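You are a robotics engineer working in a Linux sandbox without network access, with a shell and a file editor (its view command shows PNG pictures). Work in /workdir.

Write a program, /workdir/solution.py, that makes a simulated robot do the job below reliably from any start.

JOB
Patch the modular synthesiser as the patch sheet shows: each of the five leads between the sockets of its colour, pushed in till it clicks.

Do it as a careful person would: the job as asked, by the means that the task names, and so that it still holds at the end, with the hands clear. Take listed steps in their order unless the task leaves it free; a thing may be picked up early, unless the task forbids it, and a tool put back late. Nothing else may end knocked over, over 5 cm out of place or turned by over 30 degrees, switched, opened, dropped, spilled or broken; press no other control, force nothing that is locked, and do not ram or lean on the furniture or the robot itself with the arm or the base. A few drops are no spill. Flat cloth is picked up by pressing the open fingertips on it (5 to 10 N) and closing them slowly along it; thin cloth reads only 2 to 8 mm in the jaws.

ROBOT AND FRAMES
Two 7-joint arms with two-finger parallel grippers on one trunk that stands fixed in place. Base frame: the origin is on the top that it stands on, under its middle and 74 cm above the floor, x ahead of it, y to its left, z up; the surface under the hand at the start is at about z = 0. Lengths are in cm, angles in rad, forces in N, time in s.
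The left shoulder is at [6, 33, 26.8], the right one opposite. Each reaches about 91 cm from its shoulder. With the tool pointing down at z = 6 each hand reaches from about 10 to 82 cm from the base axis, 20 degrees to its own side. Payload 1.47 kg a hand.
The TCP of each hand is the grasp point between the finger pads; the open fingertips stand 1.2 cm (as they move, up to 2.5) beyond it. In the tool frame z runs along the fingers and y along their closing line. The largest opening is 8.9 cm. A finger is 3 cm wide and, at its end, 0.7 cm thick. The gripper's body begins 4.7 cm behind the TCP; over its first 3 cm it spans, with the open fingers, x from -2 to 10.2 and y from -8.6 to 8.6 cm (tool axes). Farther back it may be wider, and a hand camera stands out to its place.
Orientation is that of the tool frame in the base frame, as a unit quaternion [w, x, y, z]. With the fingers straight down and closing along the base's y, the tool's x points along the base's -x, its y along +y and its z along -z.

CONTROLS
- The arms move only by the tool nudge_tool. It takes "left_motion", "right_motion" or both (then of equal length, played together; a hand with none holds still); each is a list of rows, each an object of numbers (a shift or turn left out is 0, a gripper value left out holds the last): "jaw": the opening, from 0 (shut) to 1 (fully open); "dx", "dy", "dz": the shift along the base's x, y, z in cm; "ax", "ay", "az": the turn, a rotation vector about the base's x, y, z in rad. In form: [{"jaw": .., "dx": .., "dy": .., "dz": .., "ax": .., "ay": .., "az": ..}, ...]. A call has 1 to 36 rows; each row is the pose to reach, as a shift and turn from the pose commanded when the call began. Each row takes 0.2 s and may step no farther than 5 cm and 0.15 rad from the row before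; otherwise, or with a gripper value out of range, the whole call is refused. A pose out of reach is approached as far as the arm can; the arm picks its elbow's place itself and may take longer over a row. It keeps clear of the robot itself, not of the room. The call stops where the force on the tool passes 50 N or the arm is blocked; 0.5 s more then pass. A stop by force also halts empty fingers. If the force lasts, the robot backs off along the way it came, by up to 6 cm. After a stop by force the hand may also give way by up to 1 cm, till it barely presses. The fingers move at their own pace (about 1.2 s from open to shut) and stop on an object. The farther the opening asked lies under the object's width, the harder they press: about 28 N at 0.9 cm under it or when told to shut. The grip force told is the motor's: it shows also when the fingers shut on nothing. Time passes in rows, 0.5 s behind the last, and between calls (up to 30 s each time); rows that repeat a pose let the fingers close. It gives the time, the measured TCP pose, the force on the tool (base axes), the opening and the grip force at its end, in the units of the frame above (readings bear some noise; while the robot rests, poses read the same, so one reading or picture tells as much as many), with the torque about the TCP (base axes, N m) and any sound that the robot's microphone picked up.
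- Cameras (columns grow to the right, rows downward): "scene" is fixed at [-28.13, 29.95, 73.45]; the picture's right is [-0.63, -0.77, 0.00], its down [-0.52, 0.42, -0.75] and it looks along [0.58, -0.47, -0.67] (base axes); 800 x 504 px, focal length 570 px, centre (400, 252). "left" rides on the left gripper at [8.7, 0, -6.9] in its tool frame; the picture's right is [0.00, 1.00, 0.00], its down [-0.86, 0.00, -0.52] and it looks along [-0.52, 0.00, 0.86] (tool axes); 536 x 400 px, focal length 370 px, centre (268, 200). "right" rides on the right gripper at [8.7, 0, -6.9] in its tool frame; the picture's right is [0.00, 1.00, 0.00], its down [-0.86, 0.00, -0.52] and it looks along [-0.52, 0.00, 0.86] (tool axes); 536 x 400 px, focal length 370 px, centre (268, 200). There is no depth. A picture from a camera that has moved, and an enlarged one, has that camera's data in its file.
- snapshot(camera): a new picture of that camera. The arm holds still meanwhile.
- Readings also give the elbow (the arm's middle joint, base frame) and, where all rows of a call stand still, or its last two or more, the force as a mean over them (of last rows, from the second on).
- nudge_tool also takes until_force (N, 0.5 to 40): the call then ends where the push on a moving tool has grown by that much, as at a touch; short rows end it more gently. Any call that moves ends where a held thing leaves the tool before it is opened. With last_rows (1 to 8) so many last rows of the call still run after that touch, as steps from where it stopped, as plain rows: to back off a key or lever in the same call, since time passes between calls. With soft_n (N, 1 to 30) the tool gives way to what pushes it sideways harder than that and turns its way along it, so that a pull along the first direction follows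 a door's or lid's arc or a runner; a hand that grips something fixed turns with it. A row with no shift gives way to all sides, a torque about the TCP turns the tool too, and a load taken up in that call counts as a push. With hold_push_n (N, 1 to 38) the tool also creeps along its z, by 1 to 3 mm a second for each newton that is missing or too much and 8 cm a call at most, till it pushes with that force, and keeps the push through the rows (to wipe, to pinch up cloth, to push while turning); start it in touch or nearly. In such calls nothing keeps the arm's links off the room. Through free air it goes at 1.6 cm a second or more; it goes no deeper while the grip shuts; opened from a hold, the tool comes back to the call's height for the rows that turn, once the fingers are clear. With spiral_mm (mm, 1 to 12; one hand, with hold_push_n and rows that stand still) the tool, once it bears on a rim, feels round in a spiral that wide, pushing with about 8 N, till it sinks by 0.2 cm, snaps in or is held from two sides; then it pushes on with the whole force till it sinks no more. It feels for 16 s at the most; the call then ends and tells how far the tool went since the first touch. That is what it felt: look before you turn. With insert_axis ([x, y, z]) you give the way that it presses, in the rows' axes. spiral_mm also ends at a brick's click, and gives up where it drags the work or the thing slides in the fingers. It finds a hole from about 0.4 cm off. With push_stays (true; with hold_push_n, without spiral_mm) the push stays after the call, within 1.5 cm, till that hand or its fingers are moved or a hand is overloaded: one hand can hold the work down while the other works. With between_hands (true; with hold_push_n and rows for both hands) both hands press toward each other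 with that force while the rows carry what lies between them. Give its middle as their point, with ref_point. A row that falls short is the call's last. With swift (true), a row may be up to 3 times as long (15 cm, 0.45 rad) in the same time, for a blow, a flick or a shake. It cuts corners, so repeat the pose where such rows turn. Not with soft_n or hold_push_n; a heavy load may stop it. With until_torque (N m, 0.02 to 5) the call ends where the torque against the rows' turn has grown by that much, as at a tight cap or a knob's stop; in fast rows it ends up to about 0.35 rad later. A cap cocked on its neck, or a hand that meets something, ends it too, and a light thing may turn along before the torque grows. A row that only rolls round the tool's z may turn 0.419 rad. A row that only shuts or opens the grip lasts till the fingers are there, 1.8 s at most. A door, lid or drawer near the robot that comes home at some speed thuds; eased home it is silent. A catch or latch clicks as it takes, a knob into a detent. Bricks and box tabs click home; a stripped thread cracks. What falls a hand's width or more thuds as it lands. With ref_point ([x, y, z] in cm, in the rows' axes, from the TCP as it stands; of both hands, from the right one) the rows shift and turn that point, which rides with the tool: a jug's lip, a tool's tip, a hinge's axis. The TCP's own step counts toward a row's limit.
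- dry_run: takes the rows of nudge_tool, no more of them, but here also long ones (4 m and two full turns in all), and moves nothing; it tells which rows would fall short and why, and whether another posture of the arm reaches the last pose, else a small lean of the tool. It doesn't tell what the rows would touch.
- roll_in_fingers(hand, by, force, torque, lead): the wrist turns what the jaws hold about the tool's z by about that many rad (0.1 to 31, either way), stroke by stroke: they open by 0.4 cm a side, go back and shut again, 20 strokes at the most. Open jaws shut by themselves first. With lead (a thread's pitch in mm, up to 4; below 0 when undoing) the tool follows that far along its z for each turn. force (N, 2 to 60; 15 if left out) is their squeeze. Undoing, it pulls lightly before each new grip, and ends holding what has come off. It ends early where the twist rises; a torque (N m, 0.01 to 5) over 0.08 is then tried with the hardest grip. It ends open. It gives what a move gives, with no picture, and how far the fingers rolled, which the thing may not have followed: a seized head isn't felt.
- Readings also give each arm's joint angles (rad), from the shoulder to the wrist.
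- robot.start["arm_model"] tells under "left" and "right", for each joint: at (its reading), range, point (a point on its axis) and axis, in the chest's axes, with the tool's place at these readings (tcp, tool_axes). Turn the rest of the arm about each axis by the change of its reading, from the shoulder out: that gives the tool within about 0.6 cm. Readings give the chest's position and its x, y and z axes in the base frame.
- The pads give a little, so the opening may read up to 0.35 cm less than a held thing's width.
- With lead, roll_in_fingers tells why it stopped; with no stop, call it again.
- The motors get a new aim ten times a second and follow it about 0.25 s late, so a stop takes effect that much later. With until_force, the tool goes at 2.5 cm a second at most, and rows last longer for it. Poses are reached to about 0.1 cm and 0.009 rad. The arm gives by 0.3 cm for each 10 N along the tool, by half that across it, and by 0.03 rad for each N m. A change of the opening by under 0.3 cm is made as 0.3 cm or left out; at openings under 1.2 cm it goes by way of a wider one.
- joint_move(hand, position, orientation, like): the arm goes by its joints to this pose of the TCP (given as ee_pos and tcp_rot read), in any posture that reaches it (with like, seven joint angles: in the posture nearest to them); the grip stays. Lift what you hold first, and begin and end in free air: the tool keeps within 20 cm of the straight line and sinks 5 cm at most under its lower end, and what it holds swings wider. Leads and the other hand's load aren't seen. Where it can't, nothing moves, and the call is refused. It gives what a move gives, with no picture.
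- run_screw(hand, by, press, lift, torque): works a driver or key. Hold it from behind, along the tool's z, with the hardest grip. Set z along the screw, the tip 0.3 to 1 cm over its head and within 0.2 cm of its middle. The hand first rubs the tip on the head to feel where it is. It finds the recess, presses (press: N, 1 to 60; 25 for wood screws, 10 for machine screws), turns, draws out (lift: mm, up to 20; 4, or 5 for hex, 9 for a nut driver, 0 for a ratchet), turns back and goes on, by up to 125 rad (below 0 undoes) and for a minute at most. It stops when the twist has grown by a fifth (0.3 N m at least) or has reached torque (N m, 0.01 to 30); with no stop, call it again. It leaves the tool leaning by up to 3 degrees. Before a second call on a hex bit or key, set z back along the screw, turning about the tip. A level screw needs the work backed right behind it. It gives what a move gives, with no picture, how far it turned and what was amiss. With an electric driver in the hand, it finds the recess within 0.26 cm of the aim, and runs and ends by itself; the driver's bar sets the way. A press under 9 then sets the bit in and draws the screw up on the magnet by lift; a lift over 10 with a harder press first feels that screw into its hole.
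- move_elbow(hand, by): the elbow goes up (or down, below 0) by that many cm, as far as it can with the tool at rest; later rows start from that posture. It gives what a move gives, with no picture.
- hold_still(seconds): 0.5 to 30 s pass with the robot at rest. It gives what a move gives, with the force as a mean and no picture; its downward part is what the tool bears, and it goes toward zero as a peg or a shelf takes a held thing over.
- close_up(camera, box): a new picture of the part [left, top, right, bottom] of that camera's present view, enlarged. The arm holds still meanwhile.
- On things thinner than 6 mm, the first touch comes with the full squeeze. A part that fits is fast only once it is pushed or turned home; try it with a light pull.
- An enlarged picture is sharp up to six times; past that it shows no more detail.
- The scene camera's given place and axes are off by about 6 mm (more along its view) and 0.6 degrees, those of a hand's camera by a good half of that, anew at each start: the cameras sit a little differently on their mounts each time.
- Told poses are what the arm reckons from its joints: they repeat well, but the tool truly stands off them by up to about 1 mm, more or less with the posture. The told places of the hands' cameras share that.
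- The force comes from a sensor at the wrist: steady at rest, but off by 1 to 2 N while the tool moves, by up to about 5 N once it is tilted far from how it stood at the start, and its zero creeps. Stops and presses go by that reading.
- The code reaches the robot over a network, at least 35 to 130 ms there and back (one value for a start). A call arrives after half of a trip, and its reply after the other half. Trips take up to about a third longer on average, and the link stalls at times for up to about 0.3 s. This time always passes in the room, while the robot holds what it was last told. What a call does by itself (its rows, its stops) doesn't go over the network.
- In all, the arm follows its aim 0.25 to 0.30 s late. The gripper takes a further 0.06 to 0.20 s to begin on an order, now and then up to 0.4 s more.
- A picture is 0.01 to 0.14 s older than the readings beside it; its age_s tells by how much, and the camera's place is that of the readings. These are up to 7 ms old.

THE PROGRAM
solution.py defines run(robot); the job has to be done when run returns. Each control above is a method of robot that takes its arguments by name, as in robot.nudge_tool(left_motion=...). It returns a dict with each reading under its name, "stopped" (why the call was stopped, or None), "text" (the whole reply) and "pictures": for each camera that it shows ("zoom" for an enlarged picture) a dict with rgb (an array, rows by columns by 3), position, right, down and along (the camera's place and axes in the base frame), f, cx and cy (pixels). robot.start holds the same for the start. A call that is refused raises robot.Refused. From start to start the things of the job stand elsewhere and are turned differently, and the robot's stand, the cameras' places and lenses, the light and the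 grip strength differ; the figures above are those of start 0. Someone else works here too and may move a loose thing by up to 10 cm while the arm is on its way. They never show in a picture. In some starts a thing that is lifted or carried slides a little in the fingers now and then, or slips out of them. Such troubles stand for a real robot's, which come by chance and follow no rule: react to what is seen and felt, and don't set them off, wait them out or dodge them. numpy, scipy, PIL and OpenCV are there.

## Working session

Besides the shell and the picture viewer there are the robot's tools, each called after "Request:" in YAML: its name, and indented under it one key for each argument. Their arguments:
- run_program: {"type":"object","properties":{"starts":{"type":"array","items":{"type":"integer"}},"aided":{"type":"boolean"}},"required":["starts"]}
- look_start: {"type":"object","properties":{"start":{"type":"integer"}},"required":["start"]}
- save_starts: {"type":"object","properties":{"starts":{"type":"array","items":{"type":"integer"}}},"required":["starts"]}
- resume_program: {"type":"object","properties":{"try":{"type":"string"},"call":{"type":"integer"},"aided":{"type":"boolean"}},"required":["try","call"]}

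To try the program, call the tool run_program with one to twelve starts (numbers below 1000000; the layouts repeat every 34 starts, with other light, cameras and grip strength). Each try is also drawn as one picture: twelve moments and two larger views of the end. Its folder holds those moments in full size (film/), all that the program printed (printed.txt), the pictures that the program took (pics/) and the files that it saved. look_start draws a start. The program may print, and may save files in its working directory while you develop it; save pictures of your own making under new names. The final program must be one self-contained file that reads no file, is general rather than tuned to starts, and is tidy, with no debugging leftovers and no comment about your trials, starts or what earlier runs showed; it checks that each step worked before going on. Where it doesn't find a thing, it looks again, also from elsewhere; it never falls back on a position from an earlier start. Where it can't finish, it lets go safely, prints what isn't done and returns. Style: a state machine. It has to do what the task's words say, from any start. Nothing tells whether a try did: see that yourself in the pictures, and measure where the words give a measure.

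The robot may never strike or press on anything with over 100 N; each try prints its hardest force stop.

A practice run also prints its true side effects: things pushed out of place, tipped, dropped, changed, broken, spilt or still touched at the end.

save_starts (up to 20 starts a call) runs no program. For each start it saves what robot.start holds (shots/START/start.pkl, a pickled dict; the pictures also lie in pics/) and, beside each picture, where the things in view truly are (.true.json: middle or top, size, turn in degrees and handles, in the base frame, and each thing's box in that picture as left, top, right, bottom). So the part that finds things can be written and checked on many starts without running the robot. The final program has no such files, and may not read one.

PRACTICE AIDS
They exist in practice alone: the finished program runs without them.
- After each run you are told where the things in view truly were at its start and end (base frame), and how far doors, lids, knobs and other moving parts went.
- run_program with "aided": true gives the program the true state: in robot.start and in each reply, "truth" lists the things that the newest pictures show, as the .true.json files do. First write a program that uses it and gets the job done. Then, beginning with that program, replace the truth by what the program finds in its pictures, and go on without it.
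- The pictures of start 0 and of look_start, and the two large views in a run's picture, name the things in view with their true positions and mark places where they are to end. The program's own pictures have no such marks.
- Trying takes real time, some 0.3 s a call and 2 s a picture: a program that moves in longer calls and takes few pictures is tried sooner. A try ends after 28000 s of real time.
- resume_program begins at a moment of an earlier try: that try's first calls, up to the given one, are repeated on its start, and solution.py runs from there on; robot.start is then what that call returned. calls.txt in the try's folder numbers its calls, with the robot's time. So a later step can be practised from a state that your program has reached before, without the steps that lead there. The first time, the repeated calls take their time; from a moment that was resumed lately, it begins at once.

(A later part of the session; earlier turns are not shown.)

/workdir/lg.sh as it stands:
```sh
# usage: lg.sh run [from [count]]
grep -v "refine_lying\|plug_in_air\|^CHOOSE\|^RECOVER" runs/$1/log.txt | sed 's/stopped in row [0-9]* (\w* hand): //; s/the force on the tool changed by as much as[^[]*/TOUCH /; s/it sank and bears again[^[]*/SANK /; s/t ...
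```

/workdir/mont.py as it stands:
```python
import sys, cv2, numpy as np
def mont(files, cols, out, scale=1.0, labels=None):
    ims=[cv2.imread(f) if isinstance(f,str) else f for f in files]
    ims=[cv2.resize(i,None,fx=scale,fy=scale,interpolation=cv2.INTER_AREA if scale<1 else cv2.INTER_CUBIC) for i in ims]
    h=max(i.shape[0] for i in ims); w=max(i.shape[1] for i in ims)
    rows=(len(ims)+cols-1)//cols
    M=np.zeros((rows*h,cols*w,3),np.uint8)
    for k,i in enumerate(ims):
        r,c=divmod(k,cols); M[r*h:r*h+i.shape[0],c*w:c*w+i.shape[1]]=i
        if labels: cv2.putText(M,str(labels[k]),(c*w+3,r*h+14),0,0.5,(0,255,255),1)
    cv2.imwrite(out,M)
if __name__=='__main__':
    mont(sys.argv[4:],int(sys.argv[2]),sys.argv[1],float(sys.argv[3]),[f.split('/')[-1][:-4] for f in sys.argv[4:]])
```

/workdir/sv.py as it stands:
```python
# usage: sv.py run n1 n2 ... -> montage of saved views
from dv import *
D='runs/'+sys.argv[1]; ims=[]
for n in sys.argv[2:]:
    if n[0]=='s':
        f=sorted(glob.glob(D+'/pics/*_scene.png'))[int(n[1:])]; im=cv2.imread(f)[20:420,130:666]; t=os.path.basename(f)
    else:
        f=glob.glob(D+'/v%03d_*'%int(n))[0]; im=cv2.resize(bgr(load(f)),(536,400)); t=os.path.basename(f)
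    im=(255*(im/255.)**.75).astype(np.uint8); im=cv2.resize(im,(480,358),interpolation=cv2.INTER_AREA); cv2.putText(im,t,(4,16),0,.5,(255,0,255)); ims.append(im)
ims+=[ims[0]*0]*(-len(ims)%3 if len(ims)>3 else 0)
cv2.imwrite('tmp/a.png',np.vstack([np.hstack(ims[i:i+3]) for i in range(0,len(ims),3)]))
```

```bash
cd /workdir && head -60 runs/023_start1/log.txt | sed 's/ much as was asked; the commanded pose now lies on the row.s line, as far along as the tool got/STOP/; s/it sank and bears again, or is held from two sides; the commanded pose is now the measured one/SANK/; s/the left tool went since the first touch//' | cut -c1-200
```

```text
   #124 stopped in row 17 (left hand): the force on the tool changed by as much as  [] [('left', [25.24, -1.79, 9.12], [0.2, -0.5, 0.5], 1.16)]
   #126 held_plug 0.77 [0.15 0.01 2.98] [ 0.26 -0.    0.97] err [ 0.12  0.03 -0.04] tilt 0/0
mouth [26.55 -0.96  4.8 ]
     plug [26.5, -0.9, 7.3] 0 in hand [-0.18  0.05  2.16]
TRIAL (0, 0) (0, 0)
   down{'until_force': 5} ["STOP"] [ 26.55  -1.6    8.74 269.75  14.78   0.03] [ 0.2 -1.   1. ] depth 0.38 t238.5
   spiral10 [': [-0.02, -0.02, -0.94]', 'heard: snap', ' SANK'] [ 26.54  -1.64   7.69 267.4   15.68   0.44] [ 0.1 -1.2  0.7] depth 1.42 t256.2
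   up ['heard: pop'] [ 26.52  -1.58  10.68 267.31  15.77   0.54] [ 0.7 -0.6 -0.2] depth -1.57 t258.0
     plug [26.5, -0.8, 8.7] 0 in hand [-0.21  0.04  2.12]
TRIAL (0, 0) (0, 0)
   down{'until_force': 5, 'soft_n': 1} ["STOP"] [ 26.54  -1.55   8.91 269.83  15.11   0.02] [ 0.6 -0.1  0. ] depth 0.21 t261.5
   spiral10 [': [0.1, -0.08, -0.45]', ' SANK'] [ 26.62  -1.69   8.16 267.99  16.4    1.44] [-0.3 -0.1  1. ] depth 0.94 t271.2
   down{'until_force': 26, 'soft_n': 3} ["STOP"] [ 26.66  -1.82   8.07 267.6   19.01   2.54] [ 0.  -0.1  1. ] depth 0.99 t274.5
   up [] [ 26.67  -1.86  11.04 267.57  19.16   2.71] [ 0.6 -0.3 -0.3] depth -1.98 t276.4
     plug [26.6, -1.0, 9.1] 4 in hand [-0.17  0.01  2.12]
TRIAL (0.12, 0) (0, 0)
   down{'until_force': 5} ["STOP"] [ 26.59  -1.64   9.   269.83  14.95   0.02] [ 0.3 -0.1  0. ] depth 0.12 t280.1
   spiral10 [': [-0.06, 0.07, -0.79]', ' SANK'] [ 26.52  -1.6    8.2  269.98  15.45  -0.49] [ 0.9 -0.3  0.6] depth 0.91 t283.3
   down{'until_force': 26} ['heard: snap', "STOP"] [ 26.53  -1.62   7.71 270.    15.69  -0.57] [0.4 0.2 0.8] depth 1.40 t287.1
   up ['heard: pop'] [ 26.47  -1.59  10.69 270.02  15.53  -0.74] [ 0.6 -0.3  0. ] depth -1.58 t289.0
     plug [26.5, -0.8, 8.7] 1 in hand [-0.23 -0.    2.13]
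TRIAL (0.12, 0) (0, 0)
   down{'until_force': 5, 'soft_n': 1} ["STOP"] [ 26.61  -1.68   9.03 269.8   15.03   0.27] [0.3 0.1 0.5] depth 0.09 t292.2
   spiral10 [': [-0.06, 0.07, -0.82]', ' SANK'] [ 26.57  -1.63   8.18 269.94  15.61  -0.16] [ 0.7 -0.7  0.6] depth 0.93 t295.4
   down{'until_force': 26, 'soft_n': 3} ['heard: snap', "STOP"] [ 26.6   -1.76   7.67 269.67  17.9    0.54] [0.5 0.1 0.9] depth 1.41 t299.6
   up ['heard: pop'] [ 26.57  -1.75  10.69 269.65  17.98   0.63] [ 0.3 -0.2 -0.4] depth -1.61 t301.4
     plug [26.5, -0.9, 8.7] 2 in hand [-0.19  0.05  2.16]
TRIAL (-0.12, 0) (0, 0)
   down{'until_force': 5, 'soft_n': 1} ["STOP"] [ 26.57  -1.51   8.95 269.83  14.95   0.02] [ 0.3 -1.   0. ] depth 0.17 t304.7
   spiral10 [': [-0.01, -0.05, -0.57]'] [ 26.56  -1.62   8.08 268.24  15.68   0.32] [-0.3 -2.1  7.7] depth 1.03 t321.9
   down{'until_force': 26} ['heard: snap', "STOP"] [ 26.55  -1.66   7.69 268.34  16.34   0.16] [-0.1 -0.8  0.5] depth 1.41 t325.7
   up ['heard: pop'] [ 26.54  -1.65  10.7  268.34  16.34   0.16] [ 1.  -0.2 -0.4] depth -1.60 t327.5
     plug [26.5, -0.9, 8.7] 0 in hand [-0.16  0.06  2.13]
TRIAL (0, 0.12) (0, 0)
   down{'until_force': 5, 'soft_n': 1} ["STOP"] [ 26.51  -1.58   8.69 269.88  15.11  -0.31] [ 0.5 -0.1  1.7] depth 0.43 t331.6
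   spiral10 [': [0.1, -0.03, -0.52]', ' SANK'] [ 26.67  -1.61   8.14 268.53  15.76   1.19] [ 0.  -0.3  1.1] depth 0.97 t341.1
   down{'until_force': 26, 'soft_n': 3} ['heard: snap', "STOP"] [ 26.64  -1.75   7.71 268.67  17.88   1.69] [0.6 0.4 0.7] depth 1.37 t345.2
   up ['heard: pop'] [ 26.68  -1.71  10.67 268.49  17.96   1.8 ] [ 0.7 -0.3 -0.3] depth -1.59 t347.1
     plug [26.6, -0.9, 8.7] 2 in hand [-0.16  0.03  2.13]
TRIAL (-0.22, 0) (0, 0)
   down{'until_force': 5, 'soft_n': 1} ["STOP"] [ 26.57  -1.5    8.55 269.74  14.54   0.11] [ 0.9 -1.4 -0.4] depth 0.57 t351.4
   spiral10 [': [0.06, -0.08, -0.17]', ' SANK'] [ 26.63  -1.64   8.14 268.28  15.91   1.22] [-0.4 -0.1  1.2] depth 0.97 t361.9
   down{'until_force': 26, 'soft_n': 3} ['heard: snap', "STOP"] [ 26.64  -1.76   7.71 268.4   18.13   1.82] [0.  0.1 0.4] depth 1.36 t366.2
   up ['heard: pop'] [ 26.67  -1.75  10.71 268.38  18.37   1.9 ] [ 0.8 -0.3 -0.5] depth -1.64 t368.0
     plug [26.6, -0.9, 8.7] 3 in hand [-0.17  0.02  2.18]
TRIAL (0.22, 0) (0, 0)
   down{'until_force': 5} ["STOP"] [ 26.58  -1.81   9.1  269.82  14.87   0.1 ] [ 0.6 -0.5  0. ] depth 0.02 t371.3
   spiral10 [': [0.03, 0.28, -0.89]', ' SANK'] [ 26.61  -1.56   8.21 269.59  15.35   0.63] [ 0.5 -0.9  0.1] depth 0.90 t376.8
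   down{'until_force': 26} ['heard: snap', "STOP"] [ 26.6   -1.61   7.68 269.66  15.77   0.7 ] [0.7 0.5 0.7] depth 1.43 t380.8
   up ['heard: pop'] [ 26.59  -1.51  10.65 269.78  15.03   0.44] [ 0.5 -0.3 -0.5] depth -1.53 t382.6
     plug [26.5, -0.8, 8.7] 2 in hand [-0.18  0.08  2.07]
TRIAL (0, 0) (3, 0)
   down{'until_force': 5, 'soft_n': 1} ["STOP"] [ 26.58  -1.33   8.66 269.66  12.42   0.12] [0.7 0.1 0.4] depth 0.48 t386.9
   spiral10 [': [-0.07, -0.2, -0.45]'] [ 26.52  -1.55   8.13 269.63  12.75  -0.37] [ 3.4 -2.3  9.6] depth 1.01 t404.1
   down{'until_force': 26, 'soft_n': 3} ['heard: snap', "STOP"] [ 26.52  -1.62   7.66 269.47  14.54  -0.34] [0.6 0.1 0.5] depth 1.46 t407.7
   up ['heard: pop'] [ 26.51  -1.64  10.67 269.47  14.54  -0.34] [ 0.7  0.  -0.1] depth -1.55 t409.5
     plug [26.5, -0.9, 8.7] 1 in hand [-0.22  0.03  2.09]
TRIAL (0, 0) (-4, 0)
   down{'until_force': 5, 'soft_n': 1} ["STOP"] [ 26.59  -1.89   8.84 269.94  18.88  -0.15] [ 0.3 -1.   0.2] depth 0.23 t412.9
   spiral10 [': [0.04, 0.04, -0.31]', ' SANK'] [ 26.59  -1.91   8.26 267.61  19.02   1.06] [-0.1 -0.9  0.3] depth 0.80 t423.4
```

```bash
cd /workdir && for s in 14 10; do echo == $s; bash lg.sh 022_start$s 3 60; done
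```

```text
== 14
PICK #48 t=84 real=109 red right (0, -8)
CATCH #60 t=118 real=147 red right 
INSERT_FIRST #75 t=143 real=179 red right 
   #80 TOUCH [] [('left', [23.62, 3.99, 9.39], [0.7, 0.3, 0.7], 1.25)]
   #82 held_plug 0.93 [-0.11  0.04  3.56] [ 0.45 -0.    0.89] err [ 0.04  0.07 -0.01] tilt 3/2
   #84 SANK ['heard: snap'] [('left', [25.01, 4.36, 7.8], [0.6, -0.6, 1.0], 1.17)]
TAKE #88 t=172 real=227 red right 
INSERT_SECOND #104 t=197 real=260 red right 
   #109 TOUCH [] [('left', [24.3, -2.98, 9.2], [-0.2, -0.5, 0.5], 1.21)]
   #111 held_plug 0.80 [ 0.25 -0.01  3.04] [0.26 0.   0.97] err [ 0.03  0.01 -0.03] tilt 0/0
   #113  [] [('left', [25.54, -2.8, 8.23], [7.9, -4.9, 3.8], 1.17)]
   #114  [] [('left', [25.57, -2.84, 8.15], [3.9, -0.2, 10.2], 1.17)]
   #119  [] [('left', [25.64, -2.89, 8.31], [-1.6, 2.6, 8.6], 1.17)]
   #123  [] [('left', [25.58, -2.88, 8.02], [2.6, 3.1, 9.5], 1.17)]
!! INSERT_SECOND: the red plug does not click in
INSERT_SECOND #127 t=294 real=464 red right 
   #132 TOUCH [] [('left', [24.19, -3.03, 9.13], [-0.2, -0.5, 0.9], 1.17)]
   #134 held_plug 0.80 [ 0.14 -0.03  3.  ] [ 0.25 -0.    0.97] err [ 0.   -0.07  0.03] tilt 0/1
   #136  [] [('left', [25.59, -2.87, 7.97], [-2.4, -1.8, 5.3], 1.17)]
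   #137 SANK ['heard: snap'] [('left', [25.58, -2.91, 7.74], [0.1, -0.6, 1.2], 1.17)]
PICK #141 t=332 real=561 white right (0, 0)
   #150 joint_move was refused: it found no way there; nothing moved {'like': [1.31, 0.81, 0.0, 1.1, -0.0, 1.24, -2.53]} {'left': [-0.7, -0.71, -0.01,
!! PICK: the right hand has no clear way
SEARCH #159 t=360 real=589 white right 
   [25.9  -9.82  0.  ] 6.779236380748561 set() {'red': [], 'yellow': [([11.0, 4.0],), ([10.0, 8.0],)], 'green': [([31.0, -47.0],), ([33.0, -43.0],)], 
PICK #166 t=370 real=601 white right (0, 0)
   #171 joint_move was refused: it found no way there; nothing moved {'like': [0.93, 0.92, 0.7, 1.07, -0.56, 1.32, -2.29]} {'left': [-0.7, -0.71, -0.0
!! PICK: the right hand has no clear way
SEARCH #179 t=390 real=622 white right 
   [25.89 -9.83  0.  ] 6.762381415778053 set() {'red': [], 'yellow': [([11.0, 4.0],), ([10.0, 8.0],)], 'green': [([31.0, -47.0],), ([33.0, -43.0],)], 
PICK #186 t=400 real=634 white right (0, 0)
   #191 joint_move was refused: it found no way there; nothing moved {'like': [1.34, 0.66, 0.0, 1.34, -0.0, 1.14, -2.5]} {'left': [-0.7, -0.71, -0.01,
!! PICK: the right hand has no clear way
SEARCH #201 t=421 real=657 white right 
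   [25.93 -9.8   0.  ] 6.736417025140537 set() {'red': [], 'yellow': [([11.0, 4.0],), ([10.0, 8.0],)], 'green': [([31.0, -47.0],), ([33.0, -43.0],)], 
PICK #208 t=431 real=669 yellow left (-9, 0)
CATCH #223 t=469 real=718 yellow left 
INSERT_FIRST #238 t=493 real=754 yellow left 
   #243 TOUCH [] [('right', [24.73, -8.79, 9.59], [0.1, -0.3, 0.5], 1.25)]
   #245 held_plug 0.87 [-0.33  0.02  3.85] [0.41 0.   0.91] err [0.01 0.05 0.05] tilt 0/0
   #247 SANK [] [('right', [26.24, -9.11, 8.43], [-0.9, -1.0, 1.4], 1.17)]
   #248  [] [('right', [26.25, -9.08, 8.32], [-1.5, -3.6, 9.2], 1.17)]
   #252 SANK ['heard: snap'] [('right', [26.01, -7.96, 7.63], [0.7, -0.4, 0.5], 1.17)]
TAKE #256 t=560 real=928 yellow left 
INSERT_SECOND #272 t=584 real=962 yellow left 
   #277 TOUCH [] [('right', [18.62, -2.8, 9.28], [0.2, 0.0, 0.5], 1.17)]
   #279 held_plug 0.70 [ 0.14 -0.01  3.15] [0.26 0.   0.97] err [-0.02 -0.06 -0.01] tilt 0/1
   #281 SANK [] [('right', [19.92, -2.53, 8.36], [0.5, 0.0, 0.8], 1.17)]
   #282  [] [('right', [19.93, -2.5, 8.28], [2.3, -2.1, 7.0], 1.17)]
   #286  [] [('right', [20.02, -2.58, 7.97], [5.1, -2.5, 6.8], 1.17)]
   #290  [] [('right', [19.99, -2.56, 7.89], [3.5, -1.8, 7.8], 1.17)]
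!! INSERT_SECOND: the yellow plug does not click in
INSERT_SECOND #294 t=665 real=1179 yellow left 
   #299 TOUCH [] [('right', [18.43, -2.76, 8.87], [0.5, 0.1, 0.0], 1.17)]
   #301 held_plug 0.73 [-0.01 -0.06  2.77] [0.21 0.   0.98] err [ 0.01 -0.08 -0.03] tilt 3/2
   #303 SANK [] [('right', [20.12, -2.64, 8.04], [0.6, 0.1, 1.0], 1.17)]
   #307  [] [('right', [19.97, -2.6, 8.2], [2.2, -2.1, 7.0], 1.17)]
   #311  [] [('right', [19.93, -2.58, 7.94], [3.1, -0.4, 6.8], 1.17)]
   #315  [] [('right', [19.89, -2.61, 7.85], [2.1, 2.2, 7.5], 1.17)]
!! INSERT_SECOND: the yellow plug does not click in
== 10
CLEAR #48 t=81 real=101 red right (0, -38)
   #61 TOUCH [] [('right', [31.76, -35.85, 3.91], [0.9, -1.2, -0.7], 1.15)]
PICK #64 t=115 real=139 red right (0, 0)
CATCH #76 t=146 real=172 red right 
INSERT_FIRST #91 t=170 real=204 red right 
   #96 TOUCH [] [('left', [25.0, 3.13, 9.41], [0.1, -0.1, 0.3], 1.24)]
   #98 held_plug 0.80 [-0.39 -0.06  3.67] [ 0.41 -0.01  0.91] err [-0.15 -0.1   0.06] tilt 1/1
   #100 SANK [] [('left', [26.55, 3.2, 8.06], [0.4, -0.7, 0.0], 1.24)]
   #101 SANK ['heard: snap'] [('left', [26.61, 3.28, 7.72], [-0.6, 0.7, 2.0], 1.24)]
TAKE #105 t=197 real=255 red right 
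INSERT_SECOND #121 t=220 real=286 red right 
   #126 TOUCH [] [('left', [24.71, -4.07, 9.29], [-0.4, 0.4, 1.2], 1.15)]
   #128 held_plug 0.72 [0.01 0.07 3.19] [0.26 0.   0.96] err [-0.03  0.04  0.01] tilt 0/0
   #130  [] [('left', [26.14, -4.16, 8.27], [-3.2, -8.2, 9.2], 1.15)]
   #131  [] [('left', [26.14, -4.16, 8.27], [1.5, -6.9, 6.6], 1.15)]
   #136  [] [('left', [26.15, -4.14, 8.28], [1.9, 1.6, 8.2], 1.21)]
   #140  [] [('left', [26.13, -3.96, 7.85], [6.6, 2.2, 7.3], 1.21)]
!! INSERT_SECOND: the red plug does not click in
INSERT_SECOND #144 t=314 real=499 red right 
   #149 TOUCH [] [('left', [24.67, -3.91, 8.83], [-0.2, 0.1, 1.0], 1.21)]
   #151 held_plug 0.74 [0.2  0.08 2.69] [ 0.42 -0.    0.91] err [-0.09  0.06  0.07] tilt 10/2
   #153 SANK [] [('left', [26.24, -4.45, 8.03], [-1.3, 0.2, 0.9], 1.21)]
   #157  [] [('left', [26.01, -4.08, 8.24], [3.3, 3.2, 9.0], 1.21)]
   #162  [] [('left', [26.07, -4.08, 8.31], [3.7, -2.0, 6.5], 1.21)]
   #167  [] [('left', [26.09, -4.08, 8.25], [2.9, -0.9, 5.4], 1.21)]
!! INSERT_SECOND: the red plug does not click in
INSERT_SECOND #171 t=411 real=716 red right 
   #176 TOUCH [] [('left', [24.69, -4.01, 9.21], [-0.4, 0.2, 1.3], 1.21)]
   #178 held_plug 0.75 [0.23 0.02 3.06] [ 0.31 -0.01  0.95] err [-0.01  0.02 -0.03] tilt 3/3
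   #180  [] [('left', [26.12, -4.18, 8.16], [-3.1, -2.7, 6.8], 1.15)]
   #181 SANK ['heard: snap'] [('left', [26.05, -4.28, 7.75], [-0.2, 0.0, 1.4], 1.15)]
PICK #185 t=454 real=806 white left (0, 0)
CATCH #198 t=490 real=860 white left 
INSERT_FIRST #219 t=518 real=908 white left 
   #224 TOUCH [] [('right', [20.06, -19.12, 9.4], [1.0, 0.0, 0.5], 1.24)]
   #226 held_plug 0.78 [-0.24  0.01  3.65] [ 0.24 -0.    0.97] err [ 0.27 -0.03 -0.09] tilt 10/1
   #228 SANK [] [('right', [21.51, -19.18, 8.82], [0.7, 0.2, 0.7], 1.15)]
   #229  [] [('right', [21.51, -19.2, 8.74], [0.0, -5.8, 8.6], 1.15)]
   #233  [] [('right', [20.8, -18.52, 7.83], [-2.3, -0.7, 8.3], 1.15)]
   #237  [] [('right', [20.87, -18.65, 7.97], [2.0, 1.8, 7.1], 1.15)]
!! INSERT_FIRST: the white plug does not click in
INSERT_FIRST #241 t=604 real=1116 white left 
   #246 TOUCH [] [('right', [19.58, -18.48, 8.95], [0.6, 0.3, 0.7], 1.15)]
   #248 held_plug 0.79 [0.41 0.   2.74] [ 0.26 -0.    0.97] err [ 0.21  0.   -0.1 ] tilt 0/0
   #250 SANK [] [('right', [20.92, -18.61, 8.02], [1.2, 0.9, 1.5], 1.15)]
   #254  [] [('right', [20.92, -18.58, 8.28], [-1.4, 3.3, 7.6], 1.15)]
   #258  [] [('right', [20.9, -18.72, 7.99], [3.3, 2.5, 8.0], 1.15)]
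   #263  [] [('right', [20.97, -18.62, 8.26], [-2.6, 2.2, 5.8], 1.15)]
!! INSERT_FIRST: the white plug does not click in
INSERT_FIRST #267 t=692 real=1312 white left 
   #272 TOUCH [] [('right', [19.59, -18.52, 9.23], [0.7, 0.4, 1.2], 1.15)]
   #274 held_plug 0.86 [ 0.16 -0.02  3.1 ] [0.36 0.   0.93] err [-0.12 -0.01  0.04] tilt 6/1
   #276 SANK [] [('right', [21.17, -19.13, 8.7], [1.1, 0.4, 1.8], 1.15)]
!! INSERT_FIRST: the white plug does not click in
CATCH #284 t=720 real=1374 white left 
INSERT_FIRST #299 t=739 real=1403 white left 
   #304 TOUCH [] [('right', [20.01, -19.14, 9.51], [0.8, 0.4, 0.6], 1.21)]
   #306 held_plug 0.75 [-0.07 -0.01  3.67] [ 0.31 -0.    0.95] err [-0.06 -0.02  0.06] tilt 6/1
   #308 SANK [] [('right', [21.42, -19.05, 8.66], [1.4, 0.4, 1.0], 1.15)]
   #309  [] [('right', [21.43, -19.06, 8.61], [1.5, -4.0, 8.2], 1.15)]
```

```bash
cd /workdir && cat src/f_plug.py src/c_view.py; cat dv.py
```

```text
# ------------------------------------------------------------ finding plugs

# Hue and strength of each lead's colour, in the plane of log colours across grey.
CHROMA = np.array([[1, -1, 0], [1, 1, -2]]).T / np.sqrt([2, 6])
TINTS = {"red": (33, 0.7), "yellow": (82, 0.8), "green": (168, 0.42), "blue": (-116, 0.6)}


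class Plug:
    """The middle of a plug barrel's front face, and the way its pin points."""

    def __init__(self, front, axis, score=0.0):
        self.front, self.axis, self.score = np.asarray(front, float), unit(axis), score
        self.neighbours = set()

    def along(self, distance):
        return self.front + distance * self.axis

    def in_tool(self, pose):
        return Plug(to_tool(pose, self.front), self.axis @ axes_of(pose), self.score)

    def in_base(self, pose):
        return Plug(to_base(pose, self.front), axes_of(pose) @ self.axis, self.score)


def colour_cast(views):
    """The gains of a camera's channels, from pictures of mostly grey things."""
    pixels = np.concatenate([v.rgb[::4, ::4].reshape(-1, 3) for v in views])
    pixels = pixels[pixels.min(1) > 40]
    return np.median(pixels / pixels.mean(1, keepdims=True), 0).astype(np.float32)


def ink_of(view, colour, scale):
    """How well each pixel matches a lead's colour, from 0 to 1."""
    logs = np.log(cv2.GaussianBlur(view.rgb / view.cast, (0, 0), max(0.5, 0.015 * scale)) + 12)
    a, b = np.moveaxis(logs @ CHROMA, -1, 0)
    strength = np.hypot(a, b)
    if colour == "white":
        light = logs.mean(-1)
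        small = cv2.resize(light, None, fx=2.5 / scale, fy=2.5 / scale, interpolation=cv2.INTER_AREA)
        ground = cv2.resize(ndimage.median_filter(small, 13, mode="reflect"), light.shape[::-1])
        ink = np.clip((light - ground) / 0.4, 0, 1) * np.clip((0.26 - strength) / 0.12, 0, 1)
    else:
        hue, full = TINTS[colour]
        off = np.abs(wrap(np.degrees(np.arctan2(b, a)) - hue))
        ink = np.minimum(strength / full, 1) * np.clip((30 - off) / 14, 0, 1)
    return ink.astype(np.float32)


def outline():
    """Points of a plug's outline: part, place along the axis, radius, angle round the axis, rounding."""
    rear, end = -BARREL_LENGTH, -BARREL_LENGTH - GUARD_LENGTH
    arc = np.radians([30, 43, 56, 68, 112, 124, 137, 150])
    parts = []
    for angle in (0.0, np.pi):
        parts.append([(-t, BARREL_RADIUS, angle, 0) for t in np.linspace(0.1, 1.95, 9)])
        parts.append([(rear - t, 0.385 - 0.14 * t, angle, 0) for t in (0.45, 0.6, 0.75, 0.9)])
        parts.append([(t, PIN_RADIUS, angle, 0) for t in (0.5, 0.65, 0.8, 0.95)])
    parts.append([(0, BARREL_RADIUS, a, 0) for a in arc])  # the far rim of the front face
    parts.append([(0, BARREL_RADIUS, -a, 0) for a in arc])  # its near rim
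    parts.append([(rear + 0.15, BARREL_RADIUS - 0.15, -a, 0.15) for a in np.radians([15, 25, 35, 145, 155, 165])])
    parts.append([(PIN_LENGTH - 0.09, 0, a, 0.09) for a in np.radians([75, 90, 105])])
    parts.append([(rear, 0.385, a, 0) for a in arc[1:-1]])  # the foot of the guard
    parts.append([(end, 0.245, a, 0) for a in arc[2:-2]])  # its end
    return np.array([(k, *point) for k, part in enumerate(parts) for point in part]).T


OUTLINE = outline()
PARTS = np.array([(OUTLINE[0] == k) / (OUTLINE[0] == k).sum() for k in range(12)]).T
SIDES, FAR_RIM, NEAR_RIM, GUARD_RIMS = [0, 3], 6, 7, [10, 11]
INK_WEIGHTS = np.array([1.0, 0.6, 0.0, 1.0, 0.6, 0.0, 1.2, 0.0, 0.8, 0.0, 0.0, 0.0]) / 5.2
EDGE_WEIGHTS = np.array([1.0, 0.5, 0.8, 1.0, 0.5, 0.8, 1.0, 0.0, 0.5, 0.6, 0.0, 0.0]) / 6.7


def outline_pixels(view, fronts, axes):
    """The outline's pixels and outward directions for many plugs at once."""
    _, along, radius, angle, rounding = OUTLINE
    sight = fronts - BARREL_LENGTH / 2 * axes - view.place
    sight /= np.linalg.norm(sight, axis=1, keepdims=True)
    side = np.cross(axes, sight)
    side /= np.linalg.norm(side, axis=1, keepdims=True)
    ahead = np.cross(sight, side)
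    bulge = np.cross(axes, side)
    flat = (bulge * ahead).sum(1, keepdims=True)
    bulge *= np.sign(flat)
    cos, sin = np.cos(angle)[:, None], np.sin(angle)[:, None]
    normals = (np.abs(flat) + 1e-3)[:, None] * cos * side[:, None] + sin * ahead[:, None]
    normals /= np.linalg.norm(normals, axis=-1, keepdims=True)
    points = (fronts[:, None] + along[:, None] * axes[:, None] + rounding[:, None] * normals
              + radius[:, None] * (cos * side[:, None] + sin * bulge[:, None]))
    pixels = view.project(points)
    outward = view.project(points + 1e-3 * normals) - pixels
    return pixels, outward / np.linalg.norm(outward, axis=-1, keepdims=True)


class Likeness:
    """Tells how well plugs of one colour fit a picture."""

    BLURS = (0.16, 0.07, 0.03)

    def __init__(self, view, colour, near, ink=1.0):
        self.view, self.colour, self.ink = view, colour, ink
        self.scale = view.scale(near)
        layers = np.dstack([ink_of(view, colour, self.scale), np.log(view.rgb + 12)])
        self.sigmas = [max(0.5, blur * self.scale) for blur in self.BLURS]
        self.layers = [cv2.GaussianBlur(layers, (0, 0), s) for s in self.sigmas]

    def __call__(self, fronts, axes, level):
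        """The scores of many plugs, at one degree of blur."""
        pixels, outward = outline_pixels(self.view, fronts, axes)
        reach = outward * (self.sigmas[level] + 0.7)
        steps = sample(self.layers[level], pixels - reach) - sample(self.layers[level], pixels + reach)
        steps = np.moveaxis(steps, -1, 0) @ PARTS
        inks, edges = steps[0], np.abs(steps[1:]).max(0)
        if self.colour == "white":  # in the shade, a white face is as grey as the table
            face_shows = ((self.view.place - fronts) * axes).sum(1) > 0
            inks[:, FAR_RIM] = np.maximum(inks[:, FAR_RIM], -inks[:, NEAR_RIM] * face_shows)
            edges[:, FAR_RIM] = np.maximum(edges[:, FAR_RIM], edges[:, NEAR_RIM] * face_shows)
        ink = 0.7 * inks @ INK_WEIGHTS + 0.3 * inks[:, SIDES + [FAR_RIM]].min(1)
        return self.ink * ink + (1 - self.ink / 2) * (edges / (edges + 0.05 + 0.1 * self.ink)) @ EDGE_WEIGHTS

    def edges(self, plug, reach):
        """The picture's edges near a plug's outline: their pixels, directions and weights."""
        pixels, outward = (a[0] for a in outline_pixels(self.view, plug.front[None], plug.axis[None]))
        offsets = np.arange(-1.5 * reach * self.scale - 3, 1.5 * reach * self.scale + 3, 0.25)
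        across = pixels[:, None] + offsets[:, None] * outward[:, None]
        along = 0.03 * self.scale * outward[:, None, ::-1] * (1, -1)
        colours = np.mean([sample(self.view.rgb, across + k * along) for k in (-1, 0, 1)], 0)
        slopes = np.linalg.norm(ndimage.gaussian_filter1d(colours, 3.5, 1, order=1), axis=-1)
        slopes *= 4 / (colours.mean((1, 2))[:, None] + 25)
        peaks = (slopes == ndimage.maximum_filter1d(slopes, 7, 1)) * np.minimum(slopes, 0.1 + 0.2 * slopes)
        best = (peaks * np.exp(-(offsets / (reach * self.scale)) ** 2))[:, 3:-3].argmax(1) + 3
        strength = slopes[np.arange(len(best)), best]
        facing = unit(self.view.place - plug.front) @ plug.axis
        shows = np.select([OUTLINE[0] == NEAR_RIM, np.isin(OUTLINE[0], GUARD_RIMS)],
                          [facing > 0.1, facing < -0.15], True) & self.view.covers(pixels, 4)
        return pixels + offsets[best, None] * outward, outward, shows * strength / (strength + 0.03)


class Family:
    """The plugs near a guess.  `spread` holds the doubt in its place as three vectors, `leans` that in its axis as two."""

    def __init__(self, guess, spread, leans):
        self.guess, self.spread, self.leans = guess, np.asarray(spread), np.asarray(leans)

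    def plugs(self, values):
        axes = self.guess.axis + values[:, 3:] @ self.leans
        axes /= np.linalg.norm(axes, axis=1, keepdims=True)
        return self.guess.along(-BARREL_LENGTH / 2) + values[:, :3] @ self.spread + BARREL_LENGTH / 2 * axes, axes

    def plug(self, values, score=0.0):
        return Plug(*(a[0] for a in self.plugs(values[None])), score)

    def scores(self, likenesses, values, level):
        fronts, axes = self.plugs(values)
        return np.mean([like(fronts, axes, level) for like in likenesses], 0) - 0.004 * (values ** 2).sum(1)

    def search(self, likenesses, draws):
        """The member that fits the pictures best, roughly."""
        random = np.random.default_rng(0)
        values = random.normal(size=(draws, 5))
        best = values[self.scores(likenesses, values, 0).argmax()]
        size = np.r_[np.minimum(1, 0.3 / np.linalg.norm(self.spread, axis=1)),
                     np.minimum(1, 0.15 / np.linalg.norm(self.leans, axis=1))]
        shape = np.diag(size)
        for level in (0, 0, 0, 1, 1, 1, 1, 2, 2, 2, 2):
            values = best + random.normal(size=(200, 5)) @ shape
            top = values[np.argsort(-self.scores(likenesses, values, level))[:25]]
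            shape = np.linalg.cholesky((top - best).T @ (top - best) / 25 + np.diag(0.04 * size) ** 2).T
            best = top.mean(0)
        return best

    def polish(self, likenesses, values):
        """Draw a member onto the pictures' edges.  Gives it, and how much of its outline lies on them."""
        def misses(values):
            fronts, axes = self.plugs(values[None])
            return np.concatenate([((outline_pixels(like.view, fronts, axes)[0][0] - pixels) * outward).sum(1) / like.scale
                                   for like, (pixels, outward, _) in zip(likenesses, edges)])

        for reach in (0.1, 0.07, 0.05, 0.04, 0.04):
            edges = [like.edges(self.plug(values), reach) for like in likenesses]
            strengths = np.concatenate([weights for _, _, weights in edges])
            slopes = np.array([misses(values + 0.01 * step) - misses(values) for step in np.eye(5)]).T / 0.01
            miss, change = misses(values), np.zeros(5)
            for _ in range(5):
                weights = strengths / (1 + ((miss + slopes @ change) / (0.35 * reach)) ** 2) ** 2 / 0.03 ** 2
                change = -np.linalg.solve(slopes.T * weights @ slopes + np.eye(5), slopes.T * weights @ miss + values)
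            values = values + change
        support = (strengths / (1 + (misses(values) / 0.015) ** 2)).sum() - 0.15 * values @ values
        return values, support / len(strengths)

    def fit(self, likenesses, draws, starts=()):
        """The member that fits the pictures best.  The polishing also sets out from those in `starts`."""
        rough = self.search(likenesses, draws)
        values, support = max((self.polish(likenesses, rough + change) for change in (0, *starts)),
                              key=lambda fit: fit[1])
        return self.plug(values, self.scores(likenesses, values[None], 2)[0] / 2 + support)


def lying_family(guess, doubt):
    """The plugs that lie about level near a guess."""
    across = np.cross(UP, guess.axis)
    return Family(guess, [doubt * guess.axis, doubt * across, 0.07 * UP], [0.25 * across, 0.04 * UP])


def fit_airborne(likenesses, guess, doubt):
    across = unit(np.cross(guess.axis, (1, 0, 0)))
    family = Family(guess, np.diag(doubt), 0.1 * np.array([across, np.cross(guess.axis, across)]))
    return family.fit(likenesses, int(400 + 1500 * np.prod(doubt)), np.r_[np.eye(5)[3:], -np.eye(5)[3:]])


def fit_held(like, held, pose, tip_level):
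    """Fit a plug between the pads of a hand, in that hand's frame.  It may have slid and turned there."""
    closing, up = np.array([0.0, 1.0, 0.0]), UP @ axes_of(pose)
    fits = []
    for pivot in (0, 3, -3, 6, -6, 10, -10, 15, -15, 21, -21):
        axis = turn(np.radians(pivot) * closing) @ held.axis
        tip = held.along(-BARREL_LENGTH / 2) + (BARREL_LENGTH / 2 + PIN_LENGTH) * axis
        sight = tip - like.view.place
        tip += sight * (tip_level - to_base(pose, tip)[2]) / (sight @ up)
        family = Family(Plug(tip - PIN_LENGTH * axis, axis), [0.02 * up, 0.05 * closing, 0.4 * np.cross(up, closing)],
                        [0.015 * closing, 0.012 * np.cross(axis, closing)])
        plug = family.fit([like], 200)
        fits.append((plug.score - 0.04 * np.log1p((pivot / 4) ** 2), plug))
    return max(fits, key=lambda fit: fit[0])[1]


def fit_lying(like, guess):
    family = lying_family(guess, 0.2)
    values = family.search([like], 100)
    return family.plug(values, family.scores([like], values[None], 2)[0])


def search_lying(view, colour, level=0.0):
    """The plugs of one colour that a picture shows lying on a level surface, best first."""
    z = level + BARREL_RADIUS
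    near = view.on_level(view.centre, z)
    like = Likeness(view, colour, near)
    density = 5
    grid = level_grid((-6, 50), (near[1] - 36, near[1] + 36), z, density)
    ink = view.sample(grid, like.layers[2][..., 0]) * view.shows(grid, 4)
    r, _ = polar_grid(2.2, density)
    blobs = mean_under(ink, r < 0.55) - mean_under(ink, r > 1.5)
    peaks = np.argwhere((blobs == ndimage.maximum_filter(blobs, 11)) & (blobs > 0.25))
    axes = np.array([heading(a) for a in range(0, 360, 12) for _ in range(5)])
    slides = np.tile(np.linspace(-0.6, 0.6, 5), 30)[:, None] + BARREL_LENGTH / 2
    found = []
    for i, j in sorted(peaks, key=lambda p: -blobs[tuple(p)])[:10]:
        fronts = grid[i, j] + slides * axes
        scores = like(fronts, axes, 1)
        if scores.max() > 0.25:
            first = Plug(fronts[scores.argmax()], axes[scores.argmax()])
            plug = fit_lying(like, first)
            found.append(facing(like, plug))
    return sorted(found, key=lambda plug: -plug.score)


def facing(like, plug):
    """The plug or its reverse, whichever has the cord behind it."""
    reverse = Plug(plug.along(-BARREL_LENGTH), -plug.axis)
    across = unit(np.cross(UP, plug.axis))

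    def cord(option):
        lengths = np.linspace(0.3, 3.2, 12)[:, None, None]
        fan = option.along(-BARREL_LENGTH - lengths) + lengths * np.linspace(-0.3, 0.3, 9)[:, None] * across
        return like.view.sample(fan, like.layers[2][..., 0]).mean(0).max()

    return plug if cord(plug) >= cord(reverse) else fit_lying(like, reverse)


def tangles(view, plugs):
    """Which leads lie over which, as (upper, lower) pairs.  Also notes the leads beside each pin."""
    near = view.on_level(view.centre, 0.0)
    density = 8
    grid = level_grid((0, 48), (near[1] - 30, near[1] + 30), 0.35, density)
    inks = {colour: ink_of(view, colour, view.scale(near)) for colour in plugs}
    masks = {}
    for colour, found in plugs.items():
        marks, _ = ndimage.label((view.sample(grid, inks[colour]) > 0.4) & view.shows(grid), np.ones((3, 3)))
        close = np.zeros(marks.shape, bool)
        for plug in found:
            close |= np.linalg.norm(grid - plug.along(-8), axis=-1) < 9
        sizes = np.bincount(marks.ravel())
        masks[colour] = (close & (marks > 0) & (sizes[marks] > 12)).astype(np.uint8)
        for plug in found:
            across = np.cross(UP, plug.axis)
            spots = np.array([plug.along(t) + s * across for t in np.arange(0.3, 3.4, 0.15)
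                              for s in np.arange(-1.7, 1.8, 0.15) if abs(s) > 0.4 or t > 1.9])
            plug.neighbours = {other for other in plugs if (view.sample(spots, inks[other]) > 0.5).sum() > 8
                               and (other != "white" or any(np.linalg.norm(white.front - plug.front) < 20
                                                            for white in plugs[other]))}
    disc = (polar_grid(1.0, density)[0] <= 1.0).astype(np.uint8)
    gaps = {c: cv2.morphologyEx(mask, cv2.MORPH_CLOSE, disc) > mask for c, mask in masks.items()}
    cover = {(a, b): int((gaps[b] & (masks[a] > 0)).sum()) for a, b in itertools.permutations(masks, 2)}
    return {(a, b) for (a, b), area in cover.items() if area > max(2, 1.5 * cover[b, a])}


# ----------------------------------------------------------------- pictures

CAMERA_IN_TOOL = np.array([8.7, 0.0, -6.9])
CAMERA_PITCH = 31.0


def camera_pose(target, distance, azimuth, tilt):
    """The pose in which a hand's camera looks at a point from that far."""
    pitch = np.radians(CAMERA_PITCH)
    ahead = CAMERA_IN_TOOL + distance * np.array([-np.sin(pitch), 0, np.cos(pitch)])
    return pose_at(target, azimuth, tilt, ref=ahead)


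class View:
    """A picture with its camera.  `mount` corrects the camera's told place and axes."""

    def __init__(self, picture, camera, mount=np.zeros(6), cast=None):
        self.rgb = np.asarray(picture["rgb"], np.float32)
        self.camera = camera
        self.cast = colour_cast([self]) if cast is None else cast
        self.f = float(picture["f"])
        self.centre = np.array([picture["cx"], picture["cy"]], float) - 0.5
        self.told_place = np.array(picture["position"], float)
        self.told_axes = np.array([picture[k] for k in ("right", "down", "along")], float).T
        self.correct(mount)

    def correct(self, mount):
        self.place = self.told_place + self.told_axes @ mount[:3]
        self.axes = self.told_axes @ turn(mount[3:])

    def in_tool(self, pose):
        """The same picture, with its camera given in the frame of the hand at a pose."""
        view = copy.copy(self)
        view.place, view.axes = to_tool(pose, self.place), axes_of(pose).T @ self.axes
        return view

    def project(self, points):
        local = (np.asarray(points) - self.place) @ self.axes
        return self.centre + self.f * local[..., :2] / np.maximum(local[..., 2:], 1e-3)

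    def ray(self, pixels):
        flat = (np.asarray(pixels, float) - self.centre) / self.f
        return np.concatenate([flat, np.ones_like(flat[..., :1])], -1) @ self.axes.T

    def on_level(self, pixels, z):
        ray = self.ray(pixels)
        return self.place + ray * (z - self.place[2]) / ray[..., 2:]

    def scale(self, point):
        """Pixels for each cm at that point."""
        return self.f / ((np.asarray(point) - self.place) @ self.axes[:, 2])

    def shows(self, points, border=0):
        return self.covers(self.project(points), border)

    def covers(self, pixels, border):
        return ((pixels >= border) & (pixels <= np.array(self.rgb.shape[1::-1]) - 1 - border)).all(-1)

    def sample(self, points, image=None):
        return sample(self.rgb if image is None else image, self.project(points))


def sample(image, pixels):
    """The picture's values at any array of pixel places."""
    pixels = np.asarray(pixels, np.float32)
    flat = pixels.reshape(-1, 2)
    padded = np.concatenate([flat, np.zeros((-len(flat) % 512, 2), np.float32)]).reshape(-1, 512, 2)
    values = cv2.remap(image, padded, None, cv2.INTER_LINEAR, borderMode=cv2.BORDER_REPLICATE)
    return values.reshape(-1, *image.shape[2:])[:len(flat)].reshape(pixels.shape[:-1] + image.shape[2:])
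import pickle,sys,time,glob,os,json
for _f in sorted(glob.glob('/workdir/src/[a-z]_*.py')): exec(compile(open(_f).read(),_f,'exec'))
from mont import mont
np.set_printoptions(precision=2,suppress=True,linewidth=170)
def load(f,mount=np.zeros(6)):
    d=pickle.load(open(f,'rb')); p=list(d['pictures'].values())[0]
    v=View(p,d.get('hand'),d.get('mount',mount),d.get('cast')); v.d=d; v.file=f; return v
def bgr(v): return np.clip(v.rgb if hasattr(v,'rgb') else v,0,255).astype(np.uint8)[...,::-1].copy()
def pt(p,k=1): return tuple(int(round(x*k)) for x in p)
def draw(im,v,p,c=(255,0,255),k=1):
    px,_=outline_pixels(v,p.front[None],p.axis[None])
    for q in px[0]: cv2.circle(im,pt(q+.5-.5/k,k),1 if k>1 else 0,c,-1)
    return im
def crop(v,p,size=3.2,out=200,extra=()):
    c=v.project(p.along(-.9)); r=size*v.scale(p.front); k=out/(2*r)
    M=np.array([[k,0,out/2-k*c[0]],[0,k,out/2-k*c[1]]]); im=cv2.warpAffine(bgr(v),M,(out,out),flags=cv2.INTER_CUBIC)
    for pl,col in ((p,(255,0,255)),)+tuple((e,(255,255,0)) for e in extra):
        px,_=outline_pixels(v,pl.front[None],pl.axis[None])
        for q in px[0]: cv2.circle(im,pt(M@np.r_[q,1]),1,col,-1)
    return im
def truth_plugs(v,c=None):
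    return [t for t in v.d['truth'] if t['name']==(c or v.d['colour'])+' mini plug']
def logline(D,n,what):
    import re
    for l in open(D+'/log.txt'):
        m=re.match(r'\s+#(\d+) %s (\S+) \[(.*?)\] \[(.*?)\]'%what,l)
        if m and int(m.group(1))==n: return Plug([float(x) for x in m.group(3).split()],[float(x) for x in m.group(4).split()],float(m.group(2)))
```

```bash
cd /workdir && python sv.py 022_start10 226 248 274 306 151 128
```

```text
(no output)
```

View /workdir/tmp/a.png

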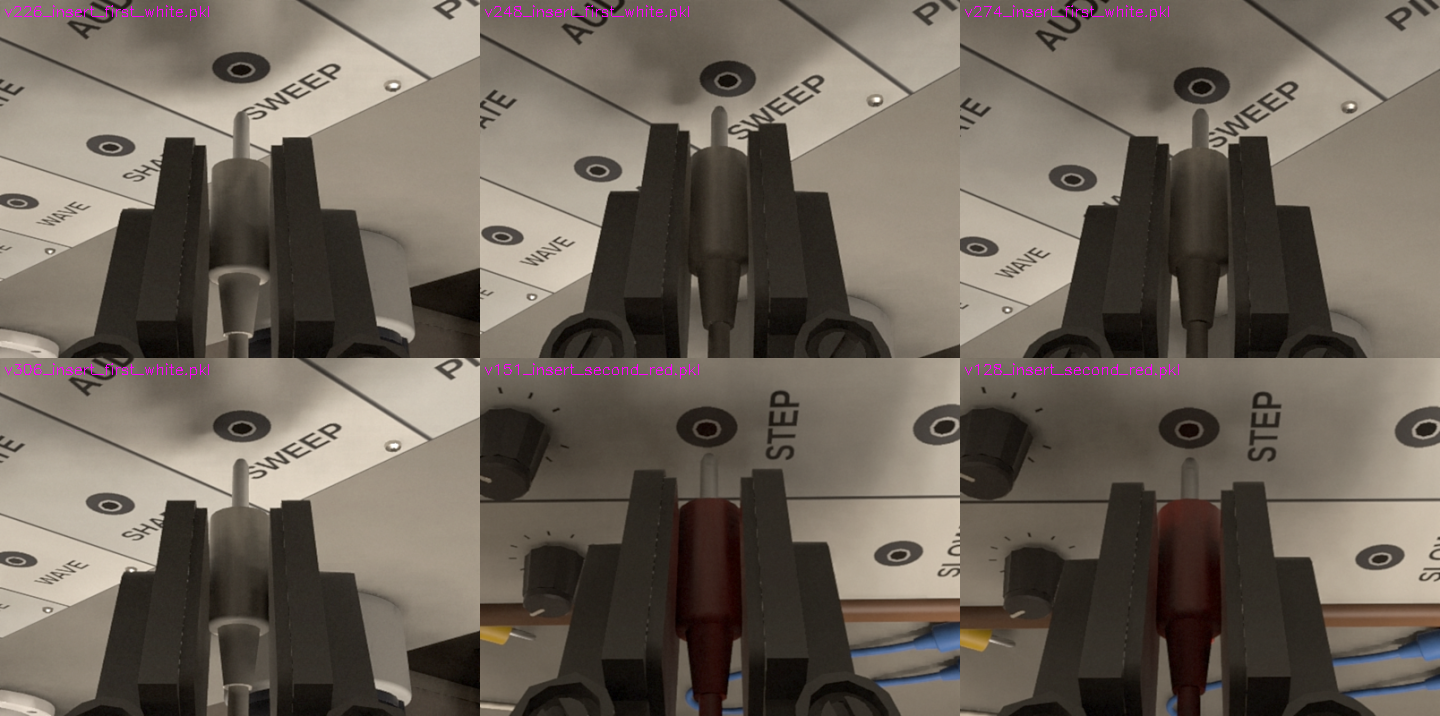

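```bash
cd /workdir && cat t27.py | head -40; ls -t t*.py | head -8; grep -h held_plug runs/022_*/log.txt | cut -c1-120 | head -60; cat ed.py
```

```text
from t21 import *
import types
m=sys.modules['solmod']=types.ModuleType('solmod')
for k,v in list(globals().items()):
    if isinstance(v,type): setattr(m,k,v)
def job(f): return pickle.load(open(f,'rb'))[0]
def inserts(pattern):
    for D in sorted(glob.glob(pattern)):
        L=open(D+'/log.txt').read().split('\n'); last=None
        for i,l in enumerate(L):
            if l[:1].isupper() and '#' in l:
                name=l.split()[0]
                if name.startswith('INSERT') and last in('CATCH','TAKE'):
                    n=int(l.split()[1][1:]); j=job(D+'/job%03d.pk'%n); seg=[]
                    for x in L[i+1:]:
                        if not x.startswith('  '): break
                        seg.append(x)
                    vs=[load(glob.glob(D+'/v%03d_*'%int(x.split()[0][1:]))[0]) for x in seg if 'held_plug' in x]
                    touch=[float(re.search(r"\[\('\w+', \[\S+ \S+ (\S+)\]",x).group(1)) for x in seg if "[('" in x]
                    yield D[5:8]+'s'+D.split('start')[1]+'#%d'%n,j,vs,touch,seg
                last=name
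def true_in_hand(v):
    pose=v.d['pose'][v.d['hand']]; t=min(truth_plugs(v),key=lambda t:np.linalg.norm(t['centre']-to_base(pose,(0,0,2.4))))
    return to_tool(pose,t['centre']),t['tilt'],pose
if __name__=='__main__':
  for tag,j,vs,touch,seg in inserts('runs/01[89]*'):
    h=j.held; print(tag,j.colour[0],'prior',h.along(-.9)[::2],'%.1f'%np.degrees(np.arctan2(h.axis[0],h.axis[2])),end=' ')
    for v in vs[:2]:
        c,t,pose=true_in_hand(v); print('| d',(c-h.along(-.9))[::2],'hand %.1f tilt %d'%(pose[4],t),end=' ')
    print()
t30.py
t15.py
t29.py
t28.py
t27.py
t26.py
t25.py
t24.py
   #98 held_plug 0.85 [-0.27 -0.09  3.77] [ 0.41 -0.    0.91] err [-0.04 -0.08 -0.04] tilt 0/1
   #122 held_plug 0.77 [ 0.16 -0.06  3.07] [0.25 0.   0.97] err [-0.02 -0.   -0.01] tilt 0/1
   #151 held_plug 0.81 [ 0.17 -0.01  3.09] [0.26 0.   0.97] err [ 0.07  0.01 -0.03] tilt 0/0
   #174 held_plug 0.80 [0.14 0.03 2.67] [0.26 0.   0.97] err [-0.03 -0.04  0.01] tilt 0/0
   #202 held_plug 0.77 [0.16 0.04 3.14] [0.25 0.   0.97] err [0.04 0.06 0.  ] tilt 0/1
   #245 held_plug 0.83 [-0.07 -0.    3.38] [0.41 0.   0.91] err [-0.03  0.01  0.03] tilt 0/0
   #271 held_plug 0.77 [ 0.02 -0.03  2.82] [0.25 0.   0.97] err [ 0.05 -0.02  0.01] tilt 0/0
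   #296 held_plug 0.80 [ 0.13 -0.03  2.8 ] [0.26 0.   0.97] err [ 0.02 -0.05  0.03] tilt 0/0
   #96 held_plug 0.90 [-0.12 -0.01  3.6 ] [ 0.41 -0.    0.91] err [-0.15 -0.02  0.09] tilt 0/1
   #125 held_plug 0.76 [0.21 0.03 2.89] [ 0.26 -0.    0.96] err [ 0.15 -0.02 -0.02] tilt 0/1
   #151 held_plug 0.79 [ 0.13 -0.    3.1 ] [0.25 0.   0.97] err [ 0.15 -0.   -0.02] tilt 0/0
   #173 held_plug 0.76 [0.2  0.02 2.71] [ 0.26 -0.    0.97] err [ 0.14 -0.03 -0.03] tilt 0/0
   #198 held_plug 0.79 [0.22 0.02 2.74] [0.26 0.   0.97] err [ 0.13 -0.01  0.01] tilt 0/0
   #223 held_plug 0.83 [0.02 0.   2.81] [ 0.26 -0.01  0.97] err [ 0.05 -0.02 -0.02] tilt 0/1
   #248 held_plug 0.76 [ 0.09 -0.03  2.8 ] [ 0.25 -0.01  0.97] err [ 0.13 -0.04 -0.02] tilt 0/0
   #98 held_plug 0.80 [-0.39 -0.06  3.67] [ 0.41 -0.01  0.91] err [-0.15 -0.1   0.06] tilt 1/1
   #128 held_plug 0.72 [0.01 0.07 3.19] [0.26 0.   0.96] err [-0.03  0.04  0.01] tilt 0/0
   #151 held_plug 0.74 [0.2  0.08 2.69] [ 0.42 -0.    0.91] err [-0.09  0.06  0.07] tilt 10/2
   #178 held_plug 0.75 [0.23 0.02 3.06] [ 0.31 -0.01  0.95] err [-0.01  0.02 -0.03] tilt 3/3
   #226 held_plug 0.78 [-0.24  0.01  3.65] [ 0.24 -0.    0.97] err [ 0.27 -0.03 -0.09] tilt 10/1
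   #248 held_plug 0.79 [0.41 0.   2.74] [ 0.26 -0.    0.97] err [ 0.21  0.   -0.1 ] tilt 0/0
   #274 held_plug 0.86 [ 0.16 -0.02  3.1 ] [0.36 0.   0.93] err [-0.12 -0.01  0.04] tilt 6/1
   #306 held_plug 0.75 [-0.07 -0.01  3.67] [ 0.31 -0.    0.95] err [-0.06 -0.02  0.06] tilt 6/1
   #82 held_plug 0.93 [-0.11  0.04  3.56] [ 0.45 -0.    0.89] err [ 0.04  0.07 -0.01] tilt 3/2
   #111 held_plug 0.80 [ 0.25 -0.01  3.04] [0.26 0.   0.97] err [ 0.03  0.01 -0.03] tilt 0/0
   #134 held_plug 0.80 [ 0.14 -0.03  3.  ] [ 0.25 -0.    0.97] err [ 0.   -0.07  0.03] tilt 0/1
   #245 held_plug 0.87 [-0.33  0.02  3.85] [0.41 0.   0.91] err [0.01 0.05 0.05] tilt 0/0
   #279 held_plug 0.70 [ 0.14 -0.01  3.15] [0.26 0.   0.97] err [-0.02 -0.06 -0.01] tilt 0/1
   #301 held_plug 0.73 [-0.01 -0.06  2.77] [0.21 0.   0.98] err [ 0.01 -0.08 -0.03] tilt 3/2
   #80 held_plug 0.86 [-0.66 -0.03  4.19] [0.41 0.   0.91] err [-0.06  0.01  0.03] tilt 0/1
   #103 held_plug 0.73 [ 0.22 -0.01  2.82] [ 0.26 -0.    0.97] err [ 0.03  0.04 -0.01] tilt 0/1
   #129 held_plug 0.72 [ 0.16 -0.04  3.01] [ 0.26 -0.    0.97] err [ 0.06  0.   -0.07] tilt 0/0
   #82 held_plug 0.95 [-0.52 -0.02  3.9 ] [ 0.36 -0.01  0.93] err [-0.13  0.05  0.01] tilt 3/1
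   #105 held_plug 0.83 [0.14 0.01 2.78] [0.25 0.01 0.97] err [-0.1   0.08  0.02] tilt 0/0
   #130 held_plug 0.83 [ 0.16 -0.    2.79] [ 0.26 -0.    0.97] err [-0.09  0.05 -0.04] tilt 0/1
def sub(p,*pairs):
    s=open(p).read()
    for a,b in pairs:
        assert a in s,(p,a); s=s.replace(a,b)
    open(p,'w').write(s)
def between(p,a,b,new):
    s=open(p).read(); i=s.index(a); j=s.index(b,i) if b else len(s); open(p,'w').write(s[:i]+new+s[j:])
```

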